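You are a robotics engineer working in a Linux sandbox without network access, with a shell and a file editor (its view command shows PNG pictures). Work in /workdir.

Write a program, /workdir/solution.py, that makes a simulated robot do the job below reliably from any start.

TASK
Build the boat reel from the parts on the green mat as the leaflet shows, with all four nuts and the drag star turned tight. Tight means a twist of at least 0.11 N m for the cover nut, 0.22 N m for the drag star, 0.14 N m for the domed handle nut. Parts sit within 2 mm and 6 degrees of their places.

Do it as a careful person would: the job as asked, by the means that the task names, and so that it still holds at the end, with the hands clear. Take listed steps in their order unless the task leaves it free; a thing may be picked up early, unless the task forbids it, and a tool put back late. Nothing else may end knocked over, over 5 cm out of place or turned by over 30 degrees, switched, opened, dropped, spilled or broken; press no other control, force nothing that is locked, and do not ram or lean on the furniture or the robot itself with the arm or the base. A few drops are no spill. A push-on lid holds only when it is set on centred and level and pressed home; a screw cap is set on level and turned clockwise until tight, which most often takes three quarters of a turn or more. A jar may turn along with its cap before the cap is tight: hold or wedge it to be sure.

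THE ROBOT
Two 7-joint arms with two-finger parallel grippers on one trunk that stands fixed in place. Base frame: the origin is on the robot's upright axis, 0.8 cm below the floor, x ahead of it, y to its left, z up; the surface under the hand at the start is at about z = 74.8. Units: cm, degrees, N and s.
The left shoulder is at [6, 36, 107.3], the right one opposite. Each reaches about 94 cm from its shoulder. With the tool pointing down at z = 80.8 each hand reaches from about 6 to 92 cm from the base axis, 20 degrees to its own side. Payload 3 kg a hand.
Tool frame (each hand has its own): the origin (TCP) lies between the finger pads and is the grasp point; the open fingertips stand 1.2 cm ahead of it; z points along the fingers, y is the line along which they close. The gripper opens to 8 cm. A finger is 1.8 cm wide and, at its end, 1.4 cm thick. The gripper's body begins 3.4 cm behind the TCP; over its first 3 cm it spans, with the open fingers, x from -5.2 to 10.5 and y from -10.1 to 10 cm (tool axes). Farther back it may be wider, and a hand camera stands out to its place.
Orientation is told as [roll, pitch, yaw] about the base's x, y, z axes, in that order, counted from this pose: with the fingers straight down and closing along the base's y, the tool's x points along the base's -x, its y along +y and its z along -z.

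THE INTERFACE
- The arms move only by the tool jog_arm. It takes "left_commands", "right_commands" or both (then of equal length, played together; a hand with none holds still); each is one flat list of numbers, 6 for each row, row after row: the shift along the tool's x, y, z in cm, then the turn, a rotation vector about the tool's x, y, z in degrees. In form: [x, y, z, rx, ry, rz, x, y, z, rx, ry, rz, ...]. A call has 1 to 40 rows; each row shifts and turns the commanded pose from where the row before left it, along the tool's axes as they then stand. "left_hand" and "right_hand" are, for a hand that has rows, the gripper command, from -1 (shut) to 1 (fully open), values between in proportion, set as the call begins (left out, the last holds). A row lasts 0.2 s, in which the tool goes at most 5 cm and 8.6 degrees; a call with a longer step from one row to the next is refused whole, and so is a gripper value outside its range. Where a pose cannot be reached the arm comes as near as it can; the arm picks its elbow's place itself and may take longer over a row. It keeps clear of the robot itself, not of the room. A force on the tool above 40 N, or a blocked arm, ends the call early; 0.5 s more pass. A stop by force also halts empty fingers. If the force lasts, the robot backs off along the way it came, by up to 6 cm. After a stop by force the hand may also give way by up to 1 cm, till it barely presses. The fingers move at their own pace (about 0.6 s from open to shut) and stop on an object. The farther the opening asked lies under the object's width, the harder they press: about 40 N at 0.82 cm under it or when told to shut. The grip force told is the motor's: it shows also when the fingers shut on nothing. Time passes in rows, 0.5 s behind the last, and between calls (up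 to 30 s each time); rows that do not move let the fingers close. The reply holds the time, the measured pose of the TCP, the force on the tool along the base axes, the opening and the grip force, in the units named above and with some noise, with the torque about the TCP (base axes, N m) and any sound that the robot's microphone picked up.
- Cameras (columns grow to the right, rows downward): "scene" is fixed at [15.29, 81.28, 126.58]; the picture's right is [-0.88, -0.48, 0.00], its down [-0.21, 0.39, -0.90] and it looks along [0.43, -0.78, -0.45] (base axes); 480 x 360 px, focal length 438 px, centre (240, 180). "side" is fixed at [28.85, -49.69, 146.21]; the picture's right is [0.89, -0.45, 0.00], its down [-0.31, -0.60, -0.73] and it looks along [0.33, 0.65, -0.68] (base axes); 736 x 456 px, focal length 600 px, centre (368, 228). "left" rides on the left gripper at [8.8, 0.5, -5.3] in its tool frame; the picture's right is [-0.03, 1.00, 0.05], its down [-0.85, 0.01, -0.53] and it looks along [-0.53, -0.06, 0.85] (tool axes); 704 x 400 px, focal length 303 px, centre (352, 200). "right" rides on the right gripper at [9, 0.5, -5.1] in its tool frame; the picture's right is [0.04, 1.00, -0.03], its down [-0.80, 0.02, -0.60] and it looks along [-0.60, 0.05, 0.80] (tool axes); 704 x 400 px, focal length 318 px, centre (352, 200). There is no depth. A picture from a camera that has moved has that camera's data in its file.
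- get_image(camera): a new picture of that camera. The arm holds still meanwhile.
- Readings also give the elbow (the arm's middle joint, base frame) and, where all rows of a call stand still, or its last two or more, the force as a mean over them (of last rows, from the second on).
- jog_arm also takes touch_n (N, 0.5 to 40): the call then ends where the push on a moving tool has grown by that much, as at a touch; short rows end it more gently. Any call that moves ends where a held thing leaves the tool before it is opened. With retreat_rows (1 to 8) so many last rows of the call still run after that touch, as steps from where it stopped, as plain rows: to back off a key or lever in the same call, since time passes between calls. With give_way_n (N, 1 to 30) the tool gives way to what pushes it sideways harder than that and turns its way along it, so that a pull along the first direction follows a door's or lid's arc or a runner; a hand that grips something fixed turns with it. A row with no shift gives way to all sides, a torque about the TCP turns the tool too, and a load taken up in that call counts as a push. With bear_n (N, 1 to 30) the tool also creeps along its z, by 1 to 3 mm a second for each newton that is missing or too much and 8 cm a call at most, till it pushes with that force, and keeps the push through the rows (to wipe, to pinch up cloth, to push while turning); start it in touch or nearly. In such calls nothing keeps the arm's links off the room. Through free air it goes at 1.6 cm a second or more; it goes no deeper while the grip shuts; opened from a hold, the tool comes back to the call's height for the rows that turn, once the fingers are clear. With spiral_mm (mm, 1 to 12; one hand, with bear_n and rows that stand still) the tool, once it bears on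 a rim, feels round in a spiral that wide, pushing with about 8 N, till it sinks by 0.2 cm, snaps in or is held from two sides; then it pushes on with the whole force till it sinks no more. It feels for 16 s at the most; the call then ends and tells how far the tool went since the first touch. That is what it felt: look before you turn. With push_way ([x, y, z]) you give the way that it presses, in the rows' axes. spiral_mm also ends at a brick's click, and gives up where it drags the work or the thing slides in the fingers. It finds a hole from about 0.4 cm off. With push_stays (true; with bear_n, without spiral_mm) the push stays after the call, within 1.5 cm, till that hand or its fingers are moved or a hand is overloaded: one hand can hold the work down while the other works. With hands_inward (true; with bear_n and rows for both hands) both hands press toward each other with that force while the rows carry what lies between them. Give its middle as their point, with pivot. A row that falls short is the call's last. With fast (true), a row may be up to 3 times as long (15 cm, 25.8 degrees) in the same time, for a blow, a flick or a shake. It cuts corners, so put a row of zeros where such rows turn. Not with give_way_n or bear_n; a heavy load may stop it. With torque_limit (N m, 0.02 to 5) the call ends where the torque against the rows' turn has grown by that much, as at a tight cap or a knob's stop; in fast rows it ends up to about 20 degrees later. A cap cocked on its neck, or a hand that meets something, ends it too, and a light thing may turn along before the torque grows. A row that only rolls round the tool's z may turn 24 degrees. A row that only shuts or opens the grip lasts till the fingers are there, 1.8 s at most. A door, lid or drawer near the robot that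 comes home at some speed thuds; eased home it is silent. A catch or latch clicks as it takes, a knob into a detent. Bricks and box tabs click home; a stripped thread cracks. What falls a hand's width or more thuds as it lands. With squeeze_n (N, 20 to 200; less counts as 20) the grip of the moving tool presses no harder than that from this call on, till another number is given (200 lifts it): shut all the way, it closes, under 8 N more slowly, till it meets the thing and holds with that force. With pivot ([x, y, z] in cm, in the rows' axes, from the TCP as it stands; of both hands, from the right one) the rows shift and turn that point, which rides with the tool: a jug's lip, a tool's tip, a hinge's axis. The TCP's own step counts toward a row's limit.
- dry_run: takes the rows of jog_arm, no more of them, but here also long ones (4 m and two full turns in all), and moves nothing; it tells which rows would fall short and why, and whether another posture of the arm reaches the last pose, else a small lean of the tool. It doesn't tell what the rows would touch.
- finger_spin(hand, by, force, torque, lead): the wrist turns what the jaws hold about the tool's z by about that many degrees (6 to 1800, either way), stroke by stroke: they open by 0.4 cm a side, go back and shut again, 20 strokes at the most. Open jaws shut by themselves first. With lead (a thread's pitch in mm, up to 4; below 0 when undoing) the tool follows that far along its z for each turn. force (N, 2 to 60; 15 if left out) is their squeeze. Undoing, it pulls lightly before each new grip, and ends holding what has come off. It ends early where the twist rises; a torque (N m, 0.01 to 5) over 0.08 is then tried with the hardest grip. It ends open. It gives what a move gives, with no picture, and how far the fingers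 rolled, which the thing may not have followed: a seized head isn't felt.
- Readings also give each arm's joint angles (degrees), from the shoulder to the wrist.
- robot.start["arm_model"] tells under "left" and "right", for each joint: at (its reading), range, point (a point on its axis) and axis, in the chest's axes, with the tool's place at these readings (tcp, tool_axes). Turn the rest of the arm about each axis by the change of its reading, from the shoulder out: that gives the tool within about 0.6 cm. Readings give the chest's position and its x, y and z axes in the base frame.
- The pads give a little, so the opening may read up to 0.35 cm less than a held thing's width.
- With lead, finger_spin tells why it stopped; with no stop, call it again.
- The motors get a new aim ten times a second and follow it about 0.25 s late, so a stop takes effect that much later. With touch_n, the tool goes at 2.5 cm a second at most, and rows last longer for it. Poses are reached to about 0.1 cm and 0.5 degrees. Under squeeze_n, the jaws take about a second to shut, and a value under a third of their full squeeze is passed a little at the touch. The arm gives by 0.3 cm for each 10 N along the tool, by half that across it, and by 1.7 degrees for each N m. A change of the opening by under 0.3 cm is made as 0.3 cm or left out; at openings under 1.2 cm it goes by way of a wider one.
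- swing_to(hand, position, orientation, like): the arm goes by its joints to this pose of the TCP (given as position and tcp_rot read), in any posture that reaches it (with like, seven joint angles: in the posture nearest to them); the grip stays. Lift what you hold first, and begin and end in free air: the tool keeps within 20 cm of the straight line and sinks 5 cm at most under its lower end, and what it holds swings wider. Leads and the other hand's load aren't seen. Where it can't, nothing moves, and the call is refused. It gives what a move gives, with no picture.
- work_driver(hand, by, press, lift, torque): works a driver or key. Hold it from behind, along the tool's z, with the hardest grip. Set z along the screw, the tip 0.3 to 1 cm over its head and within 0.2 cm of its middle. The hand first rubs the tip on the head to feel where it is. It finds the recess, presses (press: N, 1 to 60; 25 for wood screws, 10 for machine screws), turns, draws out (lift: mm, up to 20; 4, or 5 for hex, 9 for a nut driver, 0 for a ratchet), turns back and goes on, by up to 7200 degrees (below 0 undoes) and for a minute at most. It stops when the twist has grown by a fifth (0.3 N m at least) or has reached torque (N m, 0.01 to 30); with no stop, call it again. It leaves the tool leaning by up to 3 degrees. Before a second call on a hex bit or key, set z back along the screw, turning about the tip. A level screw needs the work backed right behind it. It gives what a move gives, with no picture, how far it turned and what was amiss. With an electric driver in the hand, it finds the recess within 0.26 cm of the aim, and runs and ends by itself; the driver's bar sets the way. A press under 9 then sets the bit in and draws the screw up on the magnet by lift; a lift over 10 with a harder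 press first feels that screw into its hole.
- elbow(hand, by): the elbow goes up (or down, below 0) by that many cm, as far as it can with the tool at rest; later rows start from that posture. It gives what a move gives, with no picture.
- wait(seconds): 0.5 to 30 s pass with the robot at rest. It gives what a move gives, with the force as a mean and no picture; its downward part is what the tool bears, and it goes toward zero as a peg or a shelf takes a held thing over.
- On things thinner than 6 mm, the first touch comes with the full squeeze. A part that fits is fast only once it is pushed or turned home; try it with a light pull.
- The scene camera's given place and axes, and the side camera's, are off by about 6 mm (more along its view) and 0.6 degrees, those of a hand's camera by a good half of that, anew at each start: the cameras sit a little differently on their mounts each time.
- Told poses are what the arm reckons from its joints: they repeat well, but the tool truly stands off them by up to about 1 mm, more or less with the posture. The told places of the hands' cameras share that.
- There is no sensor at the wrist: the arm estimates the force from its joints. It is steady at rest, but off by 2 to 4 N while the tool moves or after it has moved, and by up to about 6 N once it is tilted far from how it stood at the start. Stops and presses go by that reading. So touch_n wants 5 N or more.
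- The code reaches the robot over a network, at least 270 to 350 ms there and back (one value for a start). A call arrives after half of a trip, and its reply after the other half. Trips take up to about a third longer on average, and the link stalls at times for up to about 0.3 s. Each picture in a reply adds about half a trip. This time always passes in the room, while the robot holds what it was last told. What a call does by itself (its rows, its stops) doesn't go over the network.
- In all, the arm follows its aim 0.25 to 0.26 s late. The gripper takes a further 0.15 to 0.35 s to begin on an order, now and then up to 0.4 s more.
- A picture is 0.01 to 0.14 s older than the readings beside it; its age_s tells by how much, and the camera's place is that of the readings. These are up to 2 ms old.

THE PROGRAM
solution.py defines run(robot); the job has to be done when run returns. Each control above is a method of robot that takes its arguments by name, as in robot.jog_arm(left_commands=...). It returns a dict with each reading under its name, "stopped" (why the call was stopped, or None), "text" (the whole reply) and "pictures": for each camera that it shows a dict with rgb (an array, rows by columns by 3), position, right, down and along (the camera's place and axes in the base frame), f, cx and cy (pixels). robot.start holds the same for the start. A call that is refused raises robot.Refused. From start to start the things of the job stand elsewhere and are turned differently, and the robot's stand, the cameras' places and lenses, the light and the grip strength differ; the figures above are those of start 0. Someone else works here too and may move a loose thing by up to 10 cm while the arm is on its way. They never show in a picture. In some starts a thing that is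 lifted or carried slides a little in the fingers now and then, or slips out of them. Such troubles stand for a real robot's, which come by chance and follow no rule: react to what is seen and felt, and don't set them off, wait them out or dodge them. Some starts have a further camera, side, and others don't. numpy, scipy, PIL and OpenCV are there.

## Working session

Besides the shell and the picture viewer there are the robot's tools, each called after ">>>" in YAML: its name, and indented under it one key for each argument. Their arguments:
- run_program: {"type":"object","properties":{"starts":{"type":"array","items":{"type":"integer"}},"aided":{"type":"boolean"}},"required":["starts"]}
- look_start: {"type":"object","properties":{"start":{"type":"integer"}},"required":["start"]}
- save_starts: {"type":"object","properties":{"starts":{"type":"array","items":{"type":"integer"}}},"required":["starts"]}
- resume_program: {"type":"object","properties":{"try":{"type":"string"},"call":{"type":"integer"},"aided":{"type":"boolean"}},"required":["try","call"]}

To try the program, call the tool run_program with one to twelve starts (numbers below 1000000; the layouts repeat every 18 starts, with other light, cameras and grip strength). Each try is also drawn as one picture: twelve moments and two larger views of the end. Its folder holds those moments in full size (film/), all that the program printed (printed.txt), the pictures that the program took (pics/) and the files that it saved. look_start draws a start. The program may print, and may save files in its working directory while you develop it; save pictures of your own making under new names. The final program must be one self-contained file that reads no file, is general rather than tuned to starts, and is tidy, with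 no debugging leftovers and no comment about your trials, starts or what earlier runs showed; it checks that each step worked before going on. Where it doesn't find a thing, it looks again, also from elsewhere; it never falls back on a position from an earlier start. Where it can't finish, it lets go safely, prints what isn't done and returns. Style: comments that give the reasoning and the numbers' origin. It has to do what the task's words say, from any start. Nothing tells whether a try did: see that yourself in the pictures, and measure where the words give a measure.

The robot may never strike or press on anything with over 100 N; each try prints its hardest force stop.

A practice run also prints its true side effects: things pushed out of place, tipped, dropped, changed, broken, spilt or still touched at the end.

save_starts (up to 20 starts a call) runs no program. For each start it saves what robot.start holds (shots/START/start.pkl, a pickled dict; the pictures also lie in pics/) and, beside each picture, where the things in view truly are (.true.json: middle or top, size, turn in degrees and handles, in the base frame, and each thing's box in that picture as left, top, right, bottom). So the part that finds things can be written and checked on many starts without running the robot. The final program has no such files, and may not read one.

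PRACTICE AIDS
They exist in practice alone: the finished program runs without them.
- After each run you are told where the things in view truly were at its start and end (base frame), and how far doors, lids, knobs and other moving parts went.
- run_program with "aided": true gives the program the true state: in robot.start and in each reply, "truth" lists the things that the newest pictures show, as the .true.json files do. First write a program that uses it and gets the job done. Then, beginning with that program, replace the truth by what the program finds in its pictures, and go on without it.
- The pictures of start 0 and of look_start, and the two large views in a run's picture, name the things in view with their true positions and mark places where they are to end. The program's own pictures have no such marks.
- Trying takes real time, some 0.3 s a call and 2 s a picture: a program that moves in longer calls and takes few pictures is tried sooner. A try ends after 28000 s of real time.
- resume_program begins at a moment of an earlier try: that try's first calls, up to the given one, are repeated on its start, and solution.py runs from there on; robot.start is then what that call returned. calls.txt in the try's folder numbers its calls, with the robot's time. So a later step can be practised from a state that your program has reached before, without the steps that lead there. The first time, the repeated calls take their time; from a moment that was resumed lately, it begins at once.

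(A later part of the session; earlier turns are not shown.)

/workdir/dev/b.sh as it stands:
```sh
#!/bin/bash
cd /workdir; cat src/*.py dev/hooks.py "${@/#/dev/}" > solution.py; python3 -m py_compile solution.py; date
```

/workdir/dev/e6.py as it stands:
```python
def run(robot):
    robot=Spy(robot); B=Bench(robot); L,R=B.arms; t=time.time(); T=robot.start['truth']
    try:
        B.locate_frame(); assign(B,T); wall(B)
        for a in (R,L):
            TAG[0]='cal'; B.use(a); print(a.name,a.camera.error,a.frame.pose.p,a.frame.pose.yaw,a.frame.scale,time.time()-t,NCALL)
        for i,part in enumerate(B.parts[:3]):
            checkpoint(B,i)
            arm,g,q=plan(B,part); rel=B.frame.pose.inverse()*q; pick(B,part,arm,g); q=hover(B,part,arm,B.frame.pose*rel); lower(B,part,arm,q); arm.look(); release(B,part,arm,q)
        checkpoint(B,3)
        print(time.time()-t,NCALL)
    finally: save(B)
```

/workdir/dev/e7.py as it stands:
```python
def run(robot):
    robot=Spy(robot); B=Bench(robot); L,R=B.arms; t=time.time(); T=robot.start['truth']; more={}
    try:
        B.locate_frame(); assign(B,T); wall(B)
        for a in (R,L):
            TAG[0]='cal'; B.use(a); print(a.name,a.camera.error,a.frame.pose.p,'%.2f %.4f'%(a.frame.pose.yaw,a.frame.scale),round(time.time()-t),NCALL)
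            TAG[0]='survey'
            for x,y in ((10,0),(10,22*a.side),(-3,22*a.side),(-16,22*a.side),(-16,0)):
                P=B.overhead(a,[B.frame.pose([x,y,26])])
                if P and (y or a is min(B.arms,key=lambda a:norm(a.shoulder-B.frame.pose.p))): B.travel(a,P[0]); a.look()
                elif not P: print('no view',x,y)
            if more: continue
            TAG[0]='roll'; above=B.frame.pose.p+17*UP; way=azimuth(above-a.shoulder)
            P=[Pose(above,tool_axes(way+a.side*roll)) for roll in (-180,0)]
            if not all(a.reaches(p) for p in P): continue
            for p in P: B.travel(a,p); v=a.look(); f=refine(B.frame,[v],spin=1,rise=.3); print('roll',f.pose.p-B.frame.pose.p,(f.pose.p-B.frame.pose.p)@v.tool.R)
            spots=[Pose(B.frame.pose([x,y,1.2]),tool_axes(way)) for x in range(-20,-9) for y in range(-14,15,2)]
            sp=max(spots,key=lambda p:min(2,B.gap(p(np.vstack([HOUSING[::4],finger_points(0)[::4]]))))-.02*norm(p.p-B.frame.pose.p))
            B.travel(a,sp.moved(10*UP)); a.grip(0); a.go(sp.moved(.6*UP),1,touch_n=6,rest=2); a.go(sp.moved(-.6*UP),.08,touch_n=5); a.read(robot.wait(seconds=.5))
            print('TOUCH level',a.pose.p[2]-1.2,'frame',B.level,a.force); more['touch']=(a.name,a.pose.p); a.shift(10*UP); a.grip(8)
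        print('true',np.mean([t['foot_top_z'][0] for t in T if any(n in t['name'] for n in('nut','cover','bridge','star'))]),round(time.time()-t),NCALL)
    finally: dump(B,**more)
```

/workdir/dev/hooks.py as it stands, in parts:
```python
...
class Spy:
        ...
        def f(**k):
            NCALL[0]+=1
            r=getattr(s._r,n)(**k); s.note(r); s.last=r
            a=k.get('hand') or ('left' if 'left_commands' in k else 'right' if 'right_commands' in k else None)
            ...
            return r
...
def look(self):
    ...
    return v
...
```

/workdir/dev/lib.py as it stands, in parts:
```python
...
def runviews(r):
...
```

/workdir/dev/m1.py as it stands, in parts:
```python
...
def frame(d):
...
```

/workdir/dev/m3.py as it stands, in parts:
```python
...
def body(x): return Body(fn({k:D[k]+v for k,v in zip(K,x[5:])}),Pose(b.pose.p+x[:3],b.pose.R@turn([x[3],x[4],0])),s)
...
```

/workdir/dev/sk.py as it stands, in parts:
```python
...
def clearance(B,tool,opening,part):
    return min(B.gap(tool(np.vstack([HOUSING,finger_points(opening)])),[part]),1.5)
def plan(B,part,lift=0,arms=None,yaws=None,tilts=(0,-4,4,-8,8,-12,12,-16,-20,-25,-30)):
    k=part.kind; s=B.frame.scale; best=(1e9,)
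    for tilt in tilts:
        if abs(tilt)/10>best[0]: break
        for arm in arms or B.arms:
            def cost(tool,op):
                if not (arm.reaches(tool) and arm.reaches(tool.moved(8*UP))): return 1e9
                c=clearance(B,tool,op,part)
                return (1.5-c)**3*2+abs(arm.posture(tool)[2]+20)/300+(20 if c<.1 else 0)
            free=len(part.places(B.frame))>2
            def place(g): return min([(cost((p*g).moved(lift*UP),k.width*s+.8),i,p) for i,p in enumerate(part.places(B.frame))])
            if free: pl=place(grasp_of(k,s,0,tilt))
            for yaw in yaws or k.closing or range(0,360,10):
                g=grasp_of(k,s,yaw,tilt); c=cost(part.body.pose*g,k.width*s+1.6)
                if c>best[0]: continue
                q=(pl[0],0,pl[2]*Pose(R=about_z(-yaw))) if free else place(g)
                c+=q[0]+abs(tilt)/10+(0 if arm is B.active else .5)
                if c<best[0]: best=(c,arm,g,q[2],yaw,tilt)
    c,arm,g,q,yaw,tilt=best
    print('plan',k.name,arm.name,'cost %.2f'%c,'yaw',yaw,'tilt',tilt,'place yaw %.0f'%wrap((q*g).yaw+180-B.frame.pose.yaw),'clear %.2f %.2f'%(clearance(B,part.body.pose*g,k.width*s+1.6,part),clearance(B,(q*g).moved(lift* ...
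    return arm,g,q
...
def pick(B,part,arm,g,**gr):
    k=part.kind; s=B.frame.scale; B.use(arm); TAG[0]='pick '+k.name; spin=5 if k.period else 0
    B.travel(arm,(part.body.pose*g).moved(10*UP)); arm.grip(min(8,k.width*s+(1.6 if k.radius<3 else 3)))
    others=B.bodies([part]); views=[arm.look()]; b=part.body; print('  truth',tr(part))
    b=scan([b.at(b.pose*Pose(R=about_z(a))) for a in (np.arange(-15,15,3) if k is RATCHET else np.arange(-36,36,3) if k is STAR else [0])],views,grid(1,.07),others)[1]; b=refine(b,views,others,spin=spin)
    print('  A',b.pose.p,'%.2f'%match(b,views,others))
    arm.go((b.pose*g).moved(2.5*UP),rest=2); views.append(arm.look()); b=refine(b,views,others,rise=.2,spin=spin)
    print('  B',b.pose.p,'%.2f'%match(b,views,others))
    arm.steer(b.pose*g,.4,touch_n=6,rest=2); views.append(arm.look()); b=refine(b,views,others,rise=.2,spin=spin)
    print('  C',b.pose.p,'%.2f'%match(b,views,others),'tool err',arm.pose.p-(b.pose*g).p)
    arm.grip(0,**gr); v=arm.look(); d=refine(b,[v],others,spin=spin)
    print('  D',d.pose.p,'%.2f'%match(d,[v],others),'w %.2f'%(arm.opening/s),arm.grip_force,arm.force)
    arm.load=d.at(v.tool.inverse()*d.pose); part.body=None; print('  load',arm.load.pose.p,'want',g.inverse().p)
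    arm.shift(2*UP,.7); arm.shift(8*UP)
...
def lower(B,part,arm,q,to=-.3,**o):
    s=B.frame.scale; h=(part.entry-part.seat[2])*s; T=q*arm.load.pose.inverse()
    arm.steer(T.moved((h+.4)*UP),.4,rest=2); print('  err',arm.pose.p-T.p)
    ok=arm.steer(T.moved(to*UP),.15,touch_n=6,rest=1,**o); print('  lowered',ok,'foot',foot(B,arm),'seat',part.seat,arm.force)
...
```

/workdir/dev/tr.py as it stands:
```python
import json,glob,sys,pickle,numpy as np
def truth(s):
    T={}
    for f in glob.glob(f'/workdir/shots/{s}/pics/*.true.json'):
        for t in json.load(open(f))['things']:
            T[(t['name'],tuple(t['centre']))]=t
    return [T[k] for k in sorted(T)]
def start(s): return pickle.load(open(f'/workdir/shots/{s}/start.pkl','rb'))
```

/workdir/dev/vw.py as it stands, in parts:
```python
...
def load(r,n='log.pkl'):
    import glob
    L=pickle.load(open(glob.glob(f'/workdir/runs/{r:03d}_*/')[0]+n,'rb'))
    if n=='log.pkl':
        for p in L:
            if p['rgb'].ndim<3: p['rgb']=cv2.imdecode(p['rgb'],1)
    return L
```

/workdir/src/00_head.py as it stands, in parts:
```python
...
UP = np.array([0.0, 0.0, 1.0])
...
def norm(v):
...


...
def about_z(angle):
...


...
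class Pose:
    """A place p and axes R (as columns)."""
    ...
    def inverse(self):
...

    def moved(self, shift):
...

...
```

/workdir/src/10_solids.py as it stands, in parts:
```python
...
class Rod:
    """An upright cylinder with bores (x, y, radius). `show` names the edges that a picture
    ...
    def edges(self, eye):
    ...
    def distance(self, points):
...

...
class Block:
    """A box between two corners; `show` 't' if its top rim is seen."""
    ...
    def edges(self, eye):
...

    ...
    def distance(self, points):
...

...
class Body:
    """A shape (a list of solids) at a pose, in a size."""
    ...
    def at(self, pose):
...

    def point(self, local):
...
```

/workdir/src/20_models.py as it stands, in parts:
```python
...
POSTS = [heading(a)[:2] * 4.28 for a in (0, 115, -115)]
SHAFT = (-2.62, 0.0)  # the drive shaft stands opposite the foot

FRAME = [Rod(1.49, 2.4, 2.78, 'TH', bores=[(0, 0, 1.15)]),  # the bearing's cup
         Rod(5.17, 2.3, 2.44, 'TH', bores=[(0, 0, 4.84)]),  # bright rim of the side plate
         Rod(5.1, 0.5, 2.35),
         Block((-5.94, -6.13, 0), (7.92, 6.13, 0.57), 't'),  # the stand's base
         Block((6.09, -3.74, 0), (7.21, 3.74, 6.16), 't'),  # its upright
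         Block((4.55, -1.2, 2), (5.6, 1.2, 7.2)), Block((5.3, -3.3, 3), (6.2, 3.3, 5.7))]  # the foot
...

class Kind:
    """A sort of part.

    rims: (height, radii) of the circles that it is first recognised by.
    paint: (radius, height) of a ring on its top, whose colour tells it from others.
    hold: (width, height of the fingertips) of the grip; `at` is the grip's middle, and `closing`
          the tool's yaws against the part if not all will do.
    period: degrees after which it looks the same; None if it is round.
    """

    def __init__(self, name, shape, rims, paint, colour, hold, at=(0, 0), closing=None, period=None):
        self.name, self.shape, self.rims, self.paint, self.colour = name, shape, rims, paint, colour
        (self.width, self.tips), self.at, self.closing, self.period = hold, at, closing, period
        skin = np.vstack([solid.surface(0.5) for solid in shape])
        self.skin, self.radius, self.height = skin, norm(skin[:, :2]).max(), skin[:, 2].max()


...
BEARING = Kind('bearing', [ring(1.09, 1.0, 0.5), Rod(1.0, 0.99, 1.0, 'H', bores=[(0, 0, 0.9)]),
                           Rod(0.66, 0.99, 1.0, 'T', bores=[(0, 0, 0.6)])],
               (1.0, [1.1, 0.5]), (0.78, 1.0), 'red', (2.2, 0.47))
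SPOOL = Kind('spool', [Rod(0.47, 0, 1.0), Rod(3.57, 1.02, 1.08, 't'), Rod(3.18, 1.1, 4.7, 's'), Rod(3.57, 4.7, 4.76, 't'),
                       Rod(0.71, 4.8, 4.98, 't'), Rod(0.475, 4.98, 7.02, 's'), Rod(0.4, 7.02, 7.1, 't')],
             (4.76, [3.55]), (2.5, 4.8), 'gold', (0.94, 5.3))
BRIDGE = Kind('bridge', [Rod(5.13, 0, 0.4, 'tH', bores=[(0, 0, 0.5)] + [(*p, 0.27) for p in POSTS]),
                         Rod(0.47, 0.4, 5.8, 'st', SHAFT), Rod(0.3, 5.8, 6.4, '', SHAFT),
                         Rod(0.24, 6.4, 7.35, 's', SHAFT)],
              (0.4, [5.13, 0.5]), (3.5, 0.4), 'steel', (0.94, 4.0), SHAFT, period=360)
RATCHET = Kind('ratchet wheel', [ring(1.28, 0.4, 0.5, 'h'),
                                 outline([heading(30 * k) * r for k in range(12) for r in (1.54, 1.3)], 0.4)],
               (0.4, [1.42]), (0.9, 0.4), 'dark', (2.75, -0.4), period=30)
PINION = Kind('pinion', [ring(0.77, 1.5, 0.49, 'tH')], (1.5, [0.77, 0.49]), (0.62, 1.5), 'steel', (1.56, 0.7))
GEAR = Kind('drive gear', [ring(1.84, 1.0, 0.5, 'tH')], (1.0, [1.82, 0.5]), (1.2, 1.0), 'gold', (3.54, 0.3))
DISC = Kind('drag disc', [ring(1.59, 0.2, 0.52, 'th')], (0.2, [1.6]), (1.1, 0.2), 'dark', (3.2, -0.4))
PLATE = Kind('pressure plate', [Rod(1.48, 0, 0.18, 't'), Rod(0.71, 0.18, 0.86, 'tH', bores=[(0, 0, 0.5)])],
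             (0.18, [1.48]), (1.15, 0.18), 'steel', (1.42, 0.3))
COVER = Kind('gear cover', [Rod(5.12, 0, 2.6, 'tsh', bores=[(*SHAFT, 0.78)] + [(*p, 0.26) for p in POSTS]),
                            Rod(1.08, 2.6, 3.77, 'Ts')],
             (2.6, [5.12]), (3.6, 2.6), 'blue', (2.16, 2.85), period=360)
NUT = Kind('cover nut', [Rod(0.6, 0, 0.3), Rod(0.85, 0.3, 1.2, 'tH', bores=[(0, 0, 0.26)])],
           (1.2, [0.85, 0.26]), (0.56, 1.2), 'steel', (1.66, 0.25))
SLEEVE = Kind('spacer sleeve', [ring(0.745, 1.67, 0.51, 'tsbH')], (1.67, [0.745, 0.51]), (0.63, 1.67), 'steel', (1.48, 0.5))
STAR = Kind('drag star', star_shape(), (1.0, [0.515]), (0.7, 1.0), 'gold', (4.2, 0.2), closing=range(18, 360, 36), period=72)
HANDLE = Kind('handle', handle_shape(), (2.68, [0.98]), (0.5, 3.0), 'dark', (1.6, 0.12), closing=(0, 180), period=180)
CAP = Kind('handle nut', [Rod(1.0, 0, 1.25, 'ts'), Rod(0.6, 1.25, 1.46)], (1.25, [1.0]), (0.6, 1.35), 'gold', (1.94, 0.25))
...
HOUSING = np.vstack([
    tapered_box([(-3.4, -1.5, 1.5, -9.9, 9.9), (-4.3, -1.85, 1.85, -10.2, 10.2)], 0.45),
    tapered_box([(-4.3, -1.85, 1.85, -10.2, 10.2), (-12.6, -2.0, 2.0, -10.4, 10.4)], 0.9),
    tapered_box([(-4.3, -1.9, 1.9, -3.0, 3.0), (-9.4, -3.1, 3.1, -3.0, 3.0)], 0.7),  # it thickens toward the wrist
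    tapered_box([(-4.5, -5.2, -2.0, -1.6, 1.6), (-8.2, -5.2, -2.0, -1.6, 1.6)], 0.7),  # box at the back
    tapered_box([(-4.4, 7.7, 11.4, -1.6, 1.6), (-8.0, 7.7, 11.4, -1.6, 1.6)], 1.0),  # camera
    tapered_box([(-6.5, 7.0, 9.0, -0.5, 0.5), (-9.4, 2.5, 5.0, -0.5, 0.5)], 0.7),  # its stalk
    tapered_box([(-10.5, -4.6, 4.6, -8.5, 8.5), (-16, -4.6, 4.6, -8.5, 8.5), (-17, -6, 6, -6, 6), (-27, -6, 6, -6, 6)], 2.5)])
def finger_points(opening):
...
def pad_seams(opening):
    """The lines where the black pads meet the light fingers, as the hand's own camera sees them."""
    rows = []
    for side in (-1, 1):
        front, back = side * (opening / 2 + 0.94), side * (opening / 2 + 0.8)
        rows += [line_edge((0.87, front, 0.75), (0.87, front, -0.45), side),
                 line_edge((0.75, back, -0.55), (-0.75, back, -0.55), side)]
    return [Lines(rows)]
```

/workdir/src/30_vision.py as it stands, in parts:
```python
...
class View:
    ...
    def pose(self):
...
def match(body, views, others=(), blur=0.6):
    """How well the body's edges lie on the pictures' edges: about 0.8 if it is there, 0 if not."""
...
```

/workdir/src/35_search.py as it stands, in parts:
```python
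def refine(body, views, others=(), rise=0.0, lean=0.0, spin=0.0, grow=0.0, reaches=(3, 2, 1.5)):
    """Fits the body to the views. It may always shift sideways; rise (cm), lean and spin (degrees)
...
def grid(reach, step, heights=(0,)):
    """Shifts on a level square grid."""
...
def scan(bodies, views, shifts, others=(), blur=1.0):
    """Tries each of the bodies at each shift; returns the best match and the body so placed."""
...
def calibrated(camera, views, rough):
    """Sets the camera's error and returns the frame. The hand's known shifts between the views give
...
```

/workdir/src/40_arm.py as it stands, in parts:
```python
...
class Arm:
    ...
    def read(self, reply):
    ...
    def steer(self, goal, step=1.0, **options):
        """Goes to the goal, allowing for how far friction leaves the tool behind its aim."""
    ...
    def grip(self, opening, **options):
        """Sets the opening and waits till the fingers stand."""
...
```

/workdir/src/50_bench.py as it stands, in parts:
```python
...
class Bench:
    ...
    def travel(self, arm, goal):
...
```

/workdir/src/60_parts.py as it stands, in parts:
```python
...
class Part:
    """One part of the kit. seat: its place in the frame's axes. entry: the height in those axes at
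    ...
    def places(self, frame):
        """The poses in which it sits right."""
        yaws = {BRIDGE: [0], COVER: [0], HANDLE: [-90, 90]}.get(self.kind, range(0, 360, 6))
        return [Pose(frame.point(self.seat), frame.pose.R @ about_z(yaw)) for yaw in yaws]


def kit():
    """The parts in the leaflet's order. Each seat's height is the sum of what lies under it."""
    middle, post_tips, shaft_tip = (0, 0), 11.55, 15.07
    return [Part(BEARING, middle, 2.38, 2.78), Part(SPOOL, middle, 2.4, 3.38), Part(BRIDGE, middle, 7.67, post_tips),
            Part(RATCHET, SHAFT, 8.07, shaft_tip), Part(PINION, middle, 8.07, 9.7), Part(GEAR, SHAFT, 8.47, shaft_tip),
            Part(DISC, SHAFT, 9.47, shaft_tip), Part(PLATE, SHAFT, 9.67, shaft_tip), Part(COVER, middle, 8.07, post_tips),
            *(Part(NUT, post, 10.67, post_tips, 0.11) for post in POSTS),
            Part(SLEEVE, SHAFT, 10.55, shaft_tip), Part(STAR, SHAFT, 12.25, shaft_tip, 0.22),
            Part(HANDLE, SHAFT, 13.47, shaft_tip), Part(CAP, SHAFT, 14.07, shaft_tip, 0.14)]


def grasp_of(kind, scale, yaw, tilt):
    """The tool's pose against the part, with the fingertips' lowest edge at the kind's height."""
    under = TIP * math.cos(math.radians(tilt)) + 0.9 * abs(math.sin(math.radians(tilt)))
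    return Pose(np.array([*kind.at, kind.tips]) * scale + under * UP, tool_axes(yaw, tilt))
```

>>> run_program:
  starts: [2,6,9,13]
  aided: true

```text
start 2: the program ran to its end; ended at 123 s after 63 calls; force stops 0; side effects: none; picture: runs/009_start2/film.png
truly, at the start (base frame, cm): red sealed bearing middle [44.6, -9.0, 74.2], turned -155.0 degrees; boat reel spool middle [70.8, -9.1, 77.5], turned -90.0 degrees; gear bridge middle [42.8, 28.5, 77.3], turned -26.0 degrees; pinion gear middle [52.8, 24.6, 74.5], turned 57.0 degrees; dark ratchet wheel middle [72.2, -18.1, 75.9], turned 87.0 degrees; brass drive gear middle [52.2, 15.1, 74.2], turned -148.0 degrees; carbon drag disc middle [64.3, -18.0, 75.8], turned 101.0 degrees; pressure plate middle [51.0, 14.7, 75.1], turned 112.0 degrees; gear cover middle [66.2, 25.4, 75.6], turned 173.0 degrees; white spacer sleeve middle [75.0, -26.8, 74.6], turned -176.0 degrees; twin grip handle middle [50.4, 6.8, 75.2], turned -158.0 degrees; cover nut middle [41.7, 16.8, 74.3], turned 2.0 degrees; cover nut middle [48.8, 1.4, 74.3], turned -70.0 degrees; cover nut middle [76.5, 7.1, 74.3], turned 97.0 degrees; drag star middle [50.7, -11.1, 74.2], turned 65.0 degrees; domed handle nut middle [49.0, -18.3, 74.4], turned -74.0 degrees
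truly, at the end (base frame, cm): red sealed bearing middle [44.6, -9.0, 74.2], turned -155.0 degrees; boat reel spool middle [70.8, -9.1, 77.5], turned -90.0 degrees; gear bridge middle [42.8, 28.5, 77.3], turned -26.0 degrees; pinion gear middle [52.8, 24.6, 74.5], turned 57.0 degrees; dark ratchet wheel middle [72.2, -18.1, 75.9], turned 87.0 degrees; brass drive gear middle [52.2, 15.1, 74.2], turned -148.0 degrees; carbon drag disc middle [64.3, -18.0, 75.8], turned 101.0 degrees; pressure plate middle [51.0, 14.7, 75.1], turned 112.0 degrees; gear cover middle [66.2, 25.4, 75.6], turned 173.0 degrees; white spacer sleeve middle [75.0, -26.8, 74.6], turned -176.0 degrees; twin grip handle middle [50.4, 6.8, 75.2], turned -158.0 degrees; cover nut middle [41.7, 16.8, 74.3], turned 2.0 degrees; cover nut middle [48.8, 1.4, 74.3], turned -70.0 degrees; cover nut middle [76.5, 7.1, 74.3], turned 97.0 degrees; drag star middle [50.7, -11.1, 74.2], turned 65.0 degrees; domed handle nut middle [49.0, -18.3, 74.4], turned -74.0 degrees
right [-0.31  0.23 -0.14  0.38 -0.04  0.26] [63.15  6.29 73.57] 6.04 0.9867 20 [18]
roll [ 0.07 -0.02 -0.01] [0.04 0.06 0.01]
roll [ 0.03 -0.04 -0.01] [-0.   -0.05  0.01]
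  [33]  r {'touch_n': 5} [53.6, 1.28, 74.95] [0.0, 0.0, 36.8] F [1.9, 0.8, -0.8] T [-0.09, 0.22, -0.06] w 0.0 19.8 stopped in row 10 (right hand): TOUCH
TOUCH level 73.75 frame 73.57300469636328 [ 2.   0.9 -0.7]
left [-0.   -0.09  0.76 -0.2   0.12 -0.2 ] [63.15  6.24 73.61] 6.11 0.9856 59 [53]
true 73.7 68 [63]

start 6: the program ran to its end; ended at 135 s after 63 calls; force stops 0; side effects: none; picture: runs/009_start6/film.png
truly, at the start (base frame, cm): red sealed bearing middle [49.2, -18.8, 74.9], turned 112.0 degrees; boat reel spool middle [76.9, -29.0, 78.1], turned -120.0 degrees; gear bridge middle [60.9, 11.8, 78.0], turned -157.0 degrees; pinion gear middle [63.5, 0.1, 75.1], turned 121.0 degrees; dark ratchet wheel middle [73.5, -37.4, 76.5], turned -114.0 degrees; brass drive gear middle [56.2, -26.0, 74.9], turned 93.0 degrees; carbon drag disc middle [66.8, -33.3, 76.4], turned -134.0 degrees; pressure plate middle [55.6, -27.9, 75.6], turned -66.0 degrees; gear cover middle [86.0, 5.4, 76.2], turned 22.0 degrees; white spacer sleeve middle [47.8, -34.3, 75.2], turned -78.0 degrees; twin grip handle middle [59.8, -11.7, 75.8], turned -32.0 degrees; cover nut middle [68.4, -17.2, 75.0], turned 84.0 degrees; cover nut middle [81.8, -2.9, 75.0], turned -33.0 degrees; cover nut middle [62.4, -8.3, 75.0], turned -36.0 degrees; drag star middle [54.0, -2.4, 74.9], turned 107.0 degrees; domed handle nut middle [52.4, -33.4, 75.1], turned 170.0 degrees
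truly, at the end (base frame, cm): red sealed bearing middle [49.2, -18.8, 74.9], turned 112.0 degrees; boat reel spool middle [76.9, -29.0, 78.1], turned -120.0 degrees; gear bridge middle [60.9, 11.8, 78.0], turned -157.0 degrees; pinion gear middle [57.8, 2.0, 75.1], turned 116.0 degrees; dark ratchet wheel middle [73.5, -37.4, 76.5], turned -114.0 degrees; brass drive gear middle [56.2, -26.0, 74.9], turned 93.0 degrees; carbon drag disc middle [66.8, -33.3, 76.4], turned -134.0 degrees; pressure plate middle [55.6, -27.9, 75.6], turned -66.0 degrees; gear cover middle [86.0, 5.4, 76.2], turned 22.0 degrees; white spacer sleeve middle [47.8, -34.3, 75.2], turned -78.0 degrees; twin grip handle middle [59.8, -11.7, 75.8], turned -32.0 degrees; cover nut middle [68.4, -17.2, 75.0], turned 84.0 degrees; cover nut middle [81.8, -2.9, 75.0], turned -33.0 degrees; cover nut middle [62.4, -8.3, 75.0], turned -36.0 degrees; drag star middle [54.0, -2.4, 74.9], turned 107.0 degrees; domed handle nut middle [52.4, -33.4, 75.1], turned 170.0 degrees
right [-0.15 -0.02 -0.03 -0.3   0.05  0.16] [72.81 -9.4  74.29] -11.32 0.9771 21 [18]
roll [-0.01  0.01 -0.02] [-0.   -0.01  0.02]
roll [-0.06  0.05  0.01] [ 0.03  0.06 -0.01]
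  [37]  r {'touch_n': 5} [59.86, -2.74, 75.6] [0.1, 0.1, 21.7] F [0.2, -0.4, 1.9] T [0.12, -0.07, 0.16] w 0.0 21.2 stopped in row 11 (right hand): TOUCH
TOUCH level 74.41 frame 74.28743533263679 [ 0.2 -0.1  1.9]
left [0.03 0.05 0.3  0.39 0.02 0.12] [72.84 -9.36 74.26] -11.34 0.9773 65 [57]
true 74.39999999999999 72 [63]

start 9: the program ran to its end; ended at 124 s after 63 calls; force stops 0; side effects: none; picture: runs/009_start9/film.png
truly, at the start (base frame, cm): red sealed bearing middle [53.7, -19.4, 73.6], turned -145.0 degrees; boat reel spool middle [67.7, -29.2, 76.7], turned -95.0 degrees; gear bridge middle [50.0, 17.7, 76.6], turned -178.0 degrees; pinion gear middle [50.7, -8.6, 73.8], turned -89.0 degrees; dark ratchet wheel middle [68.2, -37.8, 75.2], turned -109.0 degrees; brass drive gear middle [46.8, 8.7, 73.6], turned -12.0 degrees; carbon drag disc middle [60.9, -37.2, 75.1], turned 90.0 degrees; pressure plate middle [56.9, -6.7, 74.0], turned 153.0 degrees; gear cover middle [73.8, 5.5, 74.9], turned -104.0 degrees; white spacer sleeve middle [72.1, -11.6, 73.9], turned 173.0 degrees; twin grip handle middle [77.0, -15.2, 74.5], turned -75.0 degrees; cover nut middle [45.7, -23.9, 73.7], turned 177.0 degrees; cover nut middle [42.0, -10.2, 73.7], turned 112.0 degrees; cover nut middle [40.9, -13.3, 73.7], turned -52.0 degrees; drag star middle [47.8, -37.6, 73.6], turned 143.0 degrees; domed handle nut middle [45.8, -19.0, 73.8], turned 26.0 degrees
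truly, at the end (base frame, cm): red sealed bearing middle [53.7, -19.4, 73.6], turned -145.0 degrees; boat reel spool middle [67.7, -29.2, 76.7], turned -95.0 degrees; gear bridge middle [50.0, 17.7, 76.6], turned -178.0 degrees; pinion gear middle [50.7, -8.6, 73.8], turned -89.0 degrees; dark ratchet wheel middle [68.2, -37.8, 75.2], turned -109.0 degrees; brass drive gear middle [46.8, 8.7, 73.6], turned -12.0 degrees; carbon drag disc middle [60.9, -37.2, 75.1], turned 90.0 degrees; pressure plate middle [56.9, -6.7, 74.0], turned 153.0 degrees; gear cover middle [73.8, 5.5, 74.9], turned -104.0 degrees; white spacer sleeve middle [72.1, -11.6, 73.9], turned 173.0 degrees; twin grip handle middle [77.0, -15.2, 74.5], turned -75.0 degrees; cover nut middle [45.7, -23.9, 73.7], turned 177.0 degrees; cover nut middle [42.0, -10.2, 73.7], turned 112.0 degrees; cover nut middle [40.9, -13.3, 73.7], turned -52.0 degrees; drag star middle [47.8, -37.6, 73.6], turned 143.0 degrees; domed handle nut middle [45.8, -19.0, 73.8], turned 26.0 degrees
right [-0.14 -0.18 -0.5   0.32 -0.26  0.13] [ 62.05 -12.4   72.96] -8.28 0.9400 19 [18]
roll [-0.04  0.06  0.02] [-0.01 -0.07 -0.02]
roll [ 0.05 -0.03 -0.02] [-0.03 -0.05  0.02]
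  [37]  r {'touch_n': 5} [51.54, -14.98, 74.25] [0.0, 0.0, 23.0] F [-0.2, -1.0, 1.6] T [0.1, -0.17, 0.12] w 0.0 30.4 stopped in row 11 (right hand): TOUCH
TOUCH level 73.05 frame 72.95865510697752 [-0.2 -1.1  1.5]
left [ 0.15 -0.   -0.04 -0.01 -0.15 -0.18] [ 62.13 -12.4   73.12] -8.22 0.9391 61 [57]
true 73.10000000000001 68 [63]

start 13: the program ran to its end; ended at 131 s after 63 calls; force stops 0; side effects: none; picture: runs/009_start13/film.png
truly, at the start (base frame, cm): red sealed bearing middle [48.8, 17.7, 75.5], turned 93.0 degrees; boat reel spool middle [84.3, 0.2, 78.8], turned -73.0 degrees; gear bridge middle [56.7, 26.4, 78.6], turned 101.0 degrees; pinion gear middle [64.0, 0.7, 75.7], turned -83.0 degrees; dark ratchet wheel middle [88.3, -8.0, 77.1], turned -73.0 degrees; brass drive gear middle [54.6, 1.9, 75.5], turned 135.0 degrees; carbon drag disc middle [80.8, -10.4, 77.0], turned -73.0 degrees; pressure plate middle [91.7, -17.0, 75.4], turned 27.0 degrees; gear cover middle [71.0, 34.4, 76.8], turned -39.0 degrees; white spacer sleeve middle [68.8, 1.5, 75.8], turned 19.0 degrees; twin grip handle middle [79.1, 22.7, 76.5], turned 168.0 degrees; cover nut middle [68.1, -21.1, 75.6], turned 100.0 degrees; cover nut middle [60.4, 14.1, 75.6], turned 147.0 degrees; cover nut middle [69.3, -1.9, 75.6], turned -51.0 degrees; drag star middle [61.7, 7.5, 75.5], turned 134.0 degrees; domed handle nut middle [64.1, -16.1, 75.7], turned -3.0 degrees
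truly, at the end (base frame, cm): red sealed bearing middle [48.8, 17.7, 75.5], turned 93.0 degrees; boat reel spool middle [84.3, 0.2, 78.8], turned -73.0 degrees; gear bridge middle [56.7, 26.4, 78.6], turned 101.0 degrees; pinion gear middle [64.0, 0.7, 75.7], turned -83.0 degrees; dark ratchet wheel middle [88.3, -8.0, 77.1], turned -73.0 degrees; brass drive gear middle [54.6, 1.9, 75.5], turned 135.0 degrees; carbon drag disc middle [80.8, -10.4, 77.0], turned -73.0 degrees; pressure plate middle [91.7, -17.0, 75.4], turned 27.0 degrees; gear cover middle [71.0, 34.4, 76.8], turned -39.0 degrees; white spacer sleeve middle [68.8, 1.5, 75.8], turned 19.0 degrees; twin grip handle middle [79.1, 22.7, 76.5], turned 168.0 degrees; cover nut middle [68.1, -21.1, 75.6], turned 100.0 degrees; cover nut middle [60.4, 14.1, 75.6], turned 147.0 degrees; cover nut middle [69.3, -1.9, 75.6], turned -51.0 degrees; drag star middle [61.7, 7.5, 75.5], turned 134.0 degrees; domed handle nut middle [64.1, -16.1, 75.7], turned -3.0 degrees
right [-0.43  0.2  -0.71  0.21 -0.01 -0.16] [74.28 11.93 74.89] 14.57 0.9899 20 [18]
left [-0.36  0.27  0.44 -0.45 -0.12 -0.16] [74.27 11.76 74.93] 14.43 0.9892 44 [42]
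roll [-0.01  0.04  0.  ] [-0.02 -0.04 -0.  ]
roll [ 0.03  0.01 -0.01] [-0.03  0.02  0.01]
  [60]  l {'touch_n': 5} [62.13, 18.94, 76.26] [-0.1, -0.1, -19.6] F [-0.7, -1.3, -1.5] T [0.11, 0.01, 0.1] w 0.0 26.5 stopped in row 10 (left hand): TOUCH
TOUCH level 75.06 frame 74.92993445412634 [-0.7 -1.1 -1.6]
true 75.0 68 [63]
```

```bash
cd /workdir/dev; sed -i "s/(0.75, back, -0.55), (-0.75, back, -0.55)/(0.75, back, -0.66), (-0.75, back, -0.66)/; s/(0.87, front, 0.75), (0.87, front, -0.45)/(0.87, front, 0.65), (0.87, front, -0.55)/" ../src/20_models.py
python3 - <<'E'
s=open('vw.py').read()
s=s.replace("glob.glob(f'/workdir/runs/{r:03d}_*/')[0]","glob.glob(f'/workdir/runs/{r:03d}_*/' if isinstance(r,int) else f'/workdir/runs/{r[0]:03d}_start{r[1]}/')[0]")
open('vw.py','w').write(s)
E
cat >> lib.py <<'E'
TNAME={'bearing':'bearing','spool':'spool','bridge':'gear bridge','ratchet wheel':'ratchet','pinion':'pinion gear','drive gear':'brass drive gear','drag disc':'carbon','pressure plate':'pressure','gear cover':'gear cover','cover nut':'cover nut','spacer sleeve':'sleeve','drag star':'drag star','handle':'twin grip','handle nut':'domed'}
ALLK=[BEARING,SPOOL,BRIDGE,RATCHET,PINION,GEAR,DISC,PLATE,COVER,NUT,SLEEVE,STAR,HANDLE,CAP]
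E
cat > m5.py <<'E'
from lib import *
from tr import truth
Z={}
for st in (2,6,9,13):
    V,S=runviews((9,st))
    for a in ('left','right'):
        vs=[v for v in V if v.log['arm']==a]; f=S['arms'][a]['frame']; f=calibrated(vs[0].camera,[v for v in vs if v.tag=='cal'],Body(FRAME,Pose(*f[:2]),f[2]))
        o=[]
        for k in ALLK:
            for t in truth(st):
                if TNAME[k.name] in t['name'] and t['tilt']<3:
                    b=Body(k.shape,Pose([*t['centre'][:2],t['foot_top_z'][0]],about_z(t['yaw']+(90 if k in (BRIDGE,COVER) else 0))),f.scale)
                    ws=[v for v in vs[1:] if len(b.edges(v,[f]))>15 and norm(v.pose.p-b.pose.p)<36]
                    if len(ws)<5: continue
                    if k in(STAR,RATCHET): b=scan([b.at(Pose(b.pose.p,about_z(y))) for y in range(0,k.period,3)],ws,grid(.3,.1))[1]
                    c=refine(b,ws,[f],rise=.5,spin=5 if k.period else 0); c2=refine(b,ws,[f],rise=.5,grow=.05,spin=5 if k.period else 0)
                    Z.setdefault(k.name,[]).append(((c.pose.p[2]-f.pose.p[2])/f.scale,c2.scale/f.scale,match(c,ws,[f]),*(c.pose.p-b.pose.p)))
        print(st,a,f.pose.p,f.scale)
for k,z in Z.items(): print('%-15s'%k,len(z),np.mean(z,0),np.std(z,0))
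E
python3 m5.py
```

```text
2 left [63.174  6.289 73.708] 0.9855642270981606
2 right [63.188  6.24  73.667] 0.986734199188468
6 left [72.784 -9.376 74.35 ] 0.9773010695286816
6 right [72.753 -9.377 74.38 ] 0.9770739695501254
9 left [ 62.07  -12.406  73.21 ] 0.9391267175288396
9 right [ 62.109 -12.421  73.052] 0.9400027060709175
13 left [74.217 11.738 75.023] 0.9891879589008786
13 right [74.221 11.94  74.986] 0.9898576956419041
pinion          6 [ 0.073  1.044  0.686 -0.029 -0.027  0.054] [0.027 0.024 0.315 0.036 0.077 0.045]
drive gear      2 [ 0.052  0.991  0.596 -0.012  0.046  0.045] [0.008 0.006 0.103 0.035 0.054 0.022]
pressure plate  1 [ 1.076  0.997  0.799 -0.052 -0.014  0.068] [0. 0. 0. 0. 0. 0.]
gear cover      5 [ 0.018  0.999  0.872 -0.034 -0.031  0.032] [0.024 0.002 0.024 0.036 0.097 0.044]
cover nut       12 [ 0.065  1.015  0.904 -0.009 -0.014  0.049] [0.035 0.01  0.038 0.036 0.056 0.052]
handle          5 [ 0.044  0.996  0.764 -0.062 -0.013  0.029] [0.036 0.004 0.057 0.027 0.062 0.057]
spool           5 [ 0.273  1.001  0.738 -0.048  0.009  0.048] [0.021 0.001 0.031 0.035 0.056 0.046]
drag disc       4 [ 2.     1.004  0.857 -0.001  0.015 -0.007] [0.028 0.009 0.008 0.035 0.055 0.045]
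bridge          2 [ 0.114  0.996  0.844 -0.04  -0.058  0.114] [0.    0.    0.049 0.014 0.068 0.022]
drag star       2 [ 0.036  0.998  0.723 -0.016 -0.056  0.038] [0.022 0.    0.002 0.025 0.097 0.   ]
bearing         1 [ 0.078  1.01   0.843 -0.067 -0.04   0.025] [0. 0. 0. 0. 0. 0.]
spacer sleeve   3 [ 0.103  0.993  0.851 -0.058 -0.013  0.088] [0.021 0.017 0.007 0.02  0.061 0.045]
handle nut      1 [ 0.052  1.021  0.853  0.002 -0.046  0.001] [0. 0. 0. 0. 0. 0.]
```

```bash
cd /workdir; python3 - <<'E'
s=open('src/20_models.py').read()
s=s.replace("(0.75, back, -0.66), (-0.75, back, -0.66)","(0.75, back, -0.62), (-0.75, back, -0.62)")
a=s.index('FRAME = ['); b=s.index('class Kind')
s=s[:a]+'''FRAME = [Rod(1.49, 2.3, 2.72, 'TH', bores=[(0, 0, 1.15)]),  # the bearing's cup
         Rod(5.17, 2.25, 2.38, 'TH', bores=[(0, 0, 4.84)]),  # bright rim of the side plate
         Rod(5.1, 0.5, 2.3),
         Block((-5.94, -6.13, 0), (7.92, 6.13, 0.51), 't'),  # the stand's base
         Block((6.09, -3.74, 0), (7.21, 3.74, 6.1), 't'),  # its upright
         Block((4.55, -1.2, 2), (5.6, 1.2, 7.15)), Block((5.3, -3.3, 3), (6.2, 3.3, 5.65))]  # the foot
for post in POSTS:
    FRAME += [Rod(0.447, 2.35, 7.6, 'Ts', post), Rod(0.235, 7.6, 11.5, 's', post)]


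'''+s[b:]
open('src/20_models.py','w').write(s)
s=open('src/60_parts.py').read()
a=s.index("    middle, post_tips"); b=s.index('def grasp_of')
s=s[:a]+'''    middle, post_tips, shaft_tip = (0, 0), 11.5, 15.0
    return [Part(BEARING, middle, 2.3, 2.72), Part(SPOOL, middle, 2.5, 3.3), Part(BRIDGE, middle, 7.6, post_tips),
            Part(RATCHET, SHAFT, 8.0, shaft_tip), Part(PINION, middle, 8.0, 9.6), Part(GEAR, SHAFT, 8.4, shaft_tip),
            Part(DISC, SHAFT, 9.4, shaft_tip), Part(PLATE, SHAFT, 9.6, shaft_tip), Part(COVER, middle, 8.0, post_tips),
            *(Part(NUT, post, 10.6, post_tips, 0.11) for post in POSTS),
            Part(SLEEVE, SHAFT, 10.5, shaft_tip), Part(STAR, SHAFT, 12.2, shaft_tip, 0.22),
            Part(HANDLE, SHAFT, 13.4, shaft_tip), Part(CAP, SHAFT, 14.0, shaft_tip, 0.14)]


'''+s[b:]
open('src/60_parts.py','w').write(s)
E
cd dev; python3 - <<'E'
from lib import *
s=.94; F=Body(FRAME,Pose(),s)
print('yaw   ',np.arange(0,181,6))
for t in (-20,-12,-8,-4,-2,0,2,4,6,8,12,20):
    print('%4d'%t,' '.join('%3d'%(100*F.distance((Pose([0,0,2.3*s])*grasp_of(BEARING,s,y,t))(HOUSING)).min()) for y in range(0,181,6)))
E
```

```text
yaw    [  0   6  12  18  24  30  36  42  48  54  60  66  72  78  84  90  96 102 108 114 120 126 132 138 144 150 156 162 168 174 180]
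 -20 -12 -24 -25 -20 -16 -17   5  -9  -5   1 -18   4 -10 -11 -19 -19 -20 -14  -7 -28 -22 -19 -22  -6 -18 -14 -15 -12  -5 -12  11
 -12  -7 -16 -16 -17 -19 -19 -17  -7  -4   2  -8   7  -2 -12 -12 -15 -12 -15  -5 -18 -18 -16 -21  -5 -15 -15 -16 -19 -14  -6  13
  -8  -9 -11 -12 -15 -16 -14 -14 -14  15  21  19  20  -9 -16 -21 -18 -19 -15  -5 -13 -15 -14 -19 -18 -16 -17 -15 -21 -11  -3  25
  -4 -11  -9 -14 -20 -18 -18 -16  -7  -6  18  20  -6  -5 -15 -15 -14 -13 -12  -3 -15  -7  -8 -13 -11 -11  -9 -18 -11 -10 -12  -3
  -2  -7  -9  -6 -19 -17 -10 -10  -3 -12   3   7  -7  -5 -15 -17 -15 -15 -13  -5 -13 -15 -16 -17 -19 -17 -20 -18 -19 -14  -3 -12
   0  -6  -9  -9 -10  -8 -19  -6  -6  -8 -11  -4  -9   0  -2 -16  -1 -16 -16  -3  -9 -12 -11  -8  -6  -6 -19  -8 -10  -7   0  -6
   2 -12  -9 -14 -19 -18 -20 -17  -7 -17 -16 -15 -13  -5 -13 -15 -15 -17 -15  -5  -7 -14   0 -12  -3 -10 -10  -9 -19  -6  -9  -7
   4  -3 -12 -10 -11 -18  -9 -11  -1 -13  -8  -7 -15  -3 -12 -13 -14 -15 -15  -5  -6   0  11  -6 -19 -16 -18 -18 -20 -14  -9 -11
   6  10 -17 -11 -13 -15 -11 -15  -3 -14 -14  -7 -15   1 -16  -6 -13  -7  -6 -18   5   5   6   1 -18 -10 -14 -18 -15 -11 -12  -2
   8  13  -5 -11 -21 -15 -17 -16  -7 -19 -14 -15 -13  -5 -15 -19 -18 -21 -16  -9   6  -8  -1   0 -14 -14 -14 -13 -15 -12 -11  -9
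  12  12  -6 -14 -19 -17 -15 -15  -5 -21 -16 -16 -18  -5  -8 -12 -15 -12 -12  -2   5  -8   2  -4 -15 -17 -19 -19 -17 -16 -16  -7
  20   9 -12  -7 -12 -16 -14 -18  -6 -22 -19 -22 -28  -7 -14 -20 -19 -19 -12 -10   2 -18  -1  -5 -14   5 -17 -16 -20 -25 -24 -12
```

```bash
cd /workdir/dev; python3 - <<'E'
from lib import *
s=.94; F=Body(FRAME,Pose(),s)
for t in (-12,-10,-8,-6,-5,-4,-3):
  for y in (50,54,58,62,66):
    T=Pose([0,0,2.3*s])*grasp_of(BEARING,s,y,t); d=F.distance(T(HOUSING)); i=d.argmin(); print(t,y,'%.2f'%d[i],HOUSING[i],T(HOUSING[i])/s)
E
```

```text
-12 50 -0.18 [ 2.5  -1.   -6.85] [-1.831 -3.837 10.793]
-12 54 0.02 [ 2.5  -1.   -6.85] [-1.559 -3.956 10.793]
-12 58 -0.02 [ 2.5   -0.333 -6.85 ] [-1.881 -3.679 10.793]
-12 62 -0.04 [ 2.65  -0.333 -7.488] [-1.759 -4.063 11.424]
-12 66 0.07 [ 2.65   0.333 -7.488] [-2.119 -3.888 11.424]
-10 50 0.02 [ 2.5  -1.   -6.85] [-1.682 -3.66  10.908]
-10 54 0.05 [ 2.65  -1.    -7.488] [-1.584 -3.99  11.549]
-10 58 0.05 [ 2.65  -0.333 -7.488] [-1.904 -3.715 11.549]
-10 62 0.05 [ 2.65  -0.333 -7.488] [-1.64  -3.839 11.549]
-10 66 0.08 [ 2.65   0.333 -7.488] [-2.015 -3.656 11.549]
-8 50 0.15 [ 2.65  -1.    -7.488] [-1.692 -3.672 11.664]
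-8 54 0.21 [ 2.65  -1.    -7.488] [-1.432 -3.781 11.664]
-8 58 0.21 [ 2.65  -0.333 -7.488] [-1.766 -3.495 11.664]
-8 62 0.22 [ 2.65  -0.333 -7.488] [-1.518 -3.61  11.664]
-8 66 0.20 [-1.85  -3.548 -4.3  ] [ 3.982 -0.336  8.971]
-6 50 0.10 [-1.85   3.548 -4.3  ] [-1.941  3.559  8.895]
-6 54 0.34 [-1.85   3.548 -4.3  ] [-2.184  3.415  8.895]
-6 58 0.36 [-2.5  -3.   -6.85] [ 3.705 -0.094 11.665]
-6 62 0.28 [-1.85  -3.548 -4.3  ] [ 4.027 -0.466  8.895]
-6 66 0.06 [-1.85  -3.548 -4.3  ] [ 4.05  -0.184  8.895]
-5 50 0.03 [-1.85   3.548 -4.3  ] [-1.887  3.623  8.854]
-5 54 0.26 [-1.85   3.548 -4.3  ] [-2.136  3.482  8.854]
-5 58 0.28 [-2.5  -3.   -6.85] [ 3.774  0.017 11.616]
-5 62 0.20 [-1.85  -3.548 -4.3  ] [ 4.066 -0.393  8.854]
-5 66 -0.01 [-1.85  -3.548 -4.3  ] [ 4.083 -0.108  8.854]
-4 50 -0.04 [-1.85   3.548 -4.3  ] [-1.835  3.686  8.811]
-4 54 0.19 [-1.85   3.548 -4.3  ] [-2.087  3.549  8.811]
-4 58 0.20 [-2.5   3.   -6.85] [-1.57   3.51  11.565]
-4 62 0.12 [-1.85  -3.548 -4.3  ] [ 4.105 -0.32   8.811]
-4 66 -0.06 [-1.85  -3.548 -4.3  ] [ 4.117 -0.033  8.811]
-3 50 -0.10 [-1.85   3.548 -4.3  ] [-1.782  3.748  8.766]
-3 54 0.11 [-1.85   3.548 -4.3  ] [-2.039  3.615  8.766]
-3 58 0.16 [-2.5   3.   -6.85] [-1.501  3.62  11.511]
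-3 62 0.05 [-1.85  -3.548 -4.3  ] [ 4.143 -0.248  8.766]
-3 66 -0.09 [-1.85  -3.548 -4.3  ] [4.15  0.042 8.766]
```

```bash
cd /workdir; python3 - <<'E'
s=open('src/20_models.py').read()
s=s.replace("1.6, 1.6)], 0.7),  # box","1.6, 1.6)], 0.5),  # box").replace("1.6, 1.6)], 1.0),  # camera","1.6, 1.6)], 0.5),  # camera").replace("0.5, 0.5)], 0.7),  # its","0.5, 0.5)], 0.5),  # its")
open('src/20_models.py','w').write(s)
s=open('src/60_parts.py').read().replace("range(0, 360, 6)","np.arange(2.5, 360, 5)")
open('src/60_parts.py','w').write(s)
s=open('dev/sk.py').read()
s=s.replace("np.vstack([HOUSING,finger_points(opening)])","np.vstack([HOUSING,finger_points(opening),finger_points(part.kind.width*B.frame.scale)])").replace("tilts=(0,-4,4,-8,8,-12,12,-16,-20,-25,-30)","tilts=(0,-6,6,-12,12,-18,-24,-30)")
s=s.replace("b=refine(b,views,others,rise=.2,spin=spin)","b=refine(b,views,others,rise=.1,spin=spin)")
s=s.replace("v=arm.look(); d=refine(b,[v],others,spin=spin)","v=arm.look(); b=b.at(b.pose.moved(-v.tool.R[:,1]*v.tool.inverse()(b.point([*k.at,k.tips]))[1])); d=refine(b,[v],others,spin=spin)")
s=s.replace("arm.steer(T.moved((h+.4)*UP),.4,rest=2)","arm.steer(T.moved((h+.4)*UP),.4,rest=2,touch_n=6)").replace("B.travel(arm,(part.body.pose*g).moved(10*UP)); arm.grip(min(8,k.width*s+(1.6 if k.radius<3 else 3)))","B.travel(arm,(part.body.pose*g).moved(10*UP)); arm.grip(k.width*s+1.6)")
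open('dev/sk.py','w').write(s)
E
sed -i 's/B.parts\[:3\]/B.parts[:9]/; s/checkpoint(B,3)/checkpoint(B,9)/' dev/e6.py; dev/b.sh sk.py e6.py
```

```text
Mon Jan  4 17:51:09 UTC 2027
```

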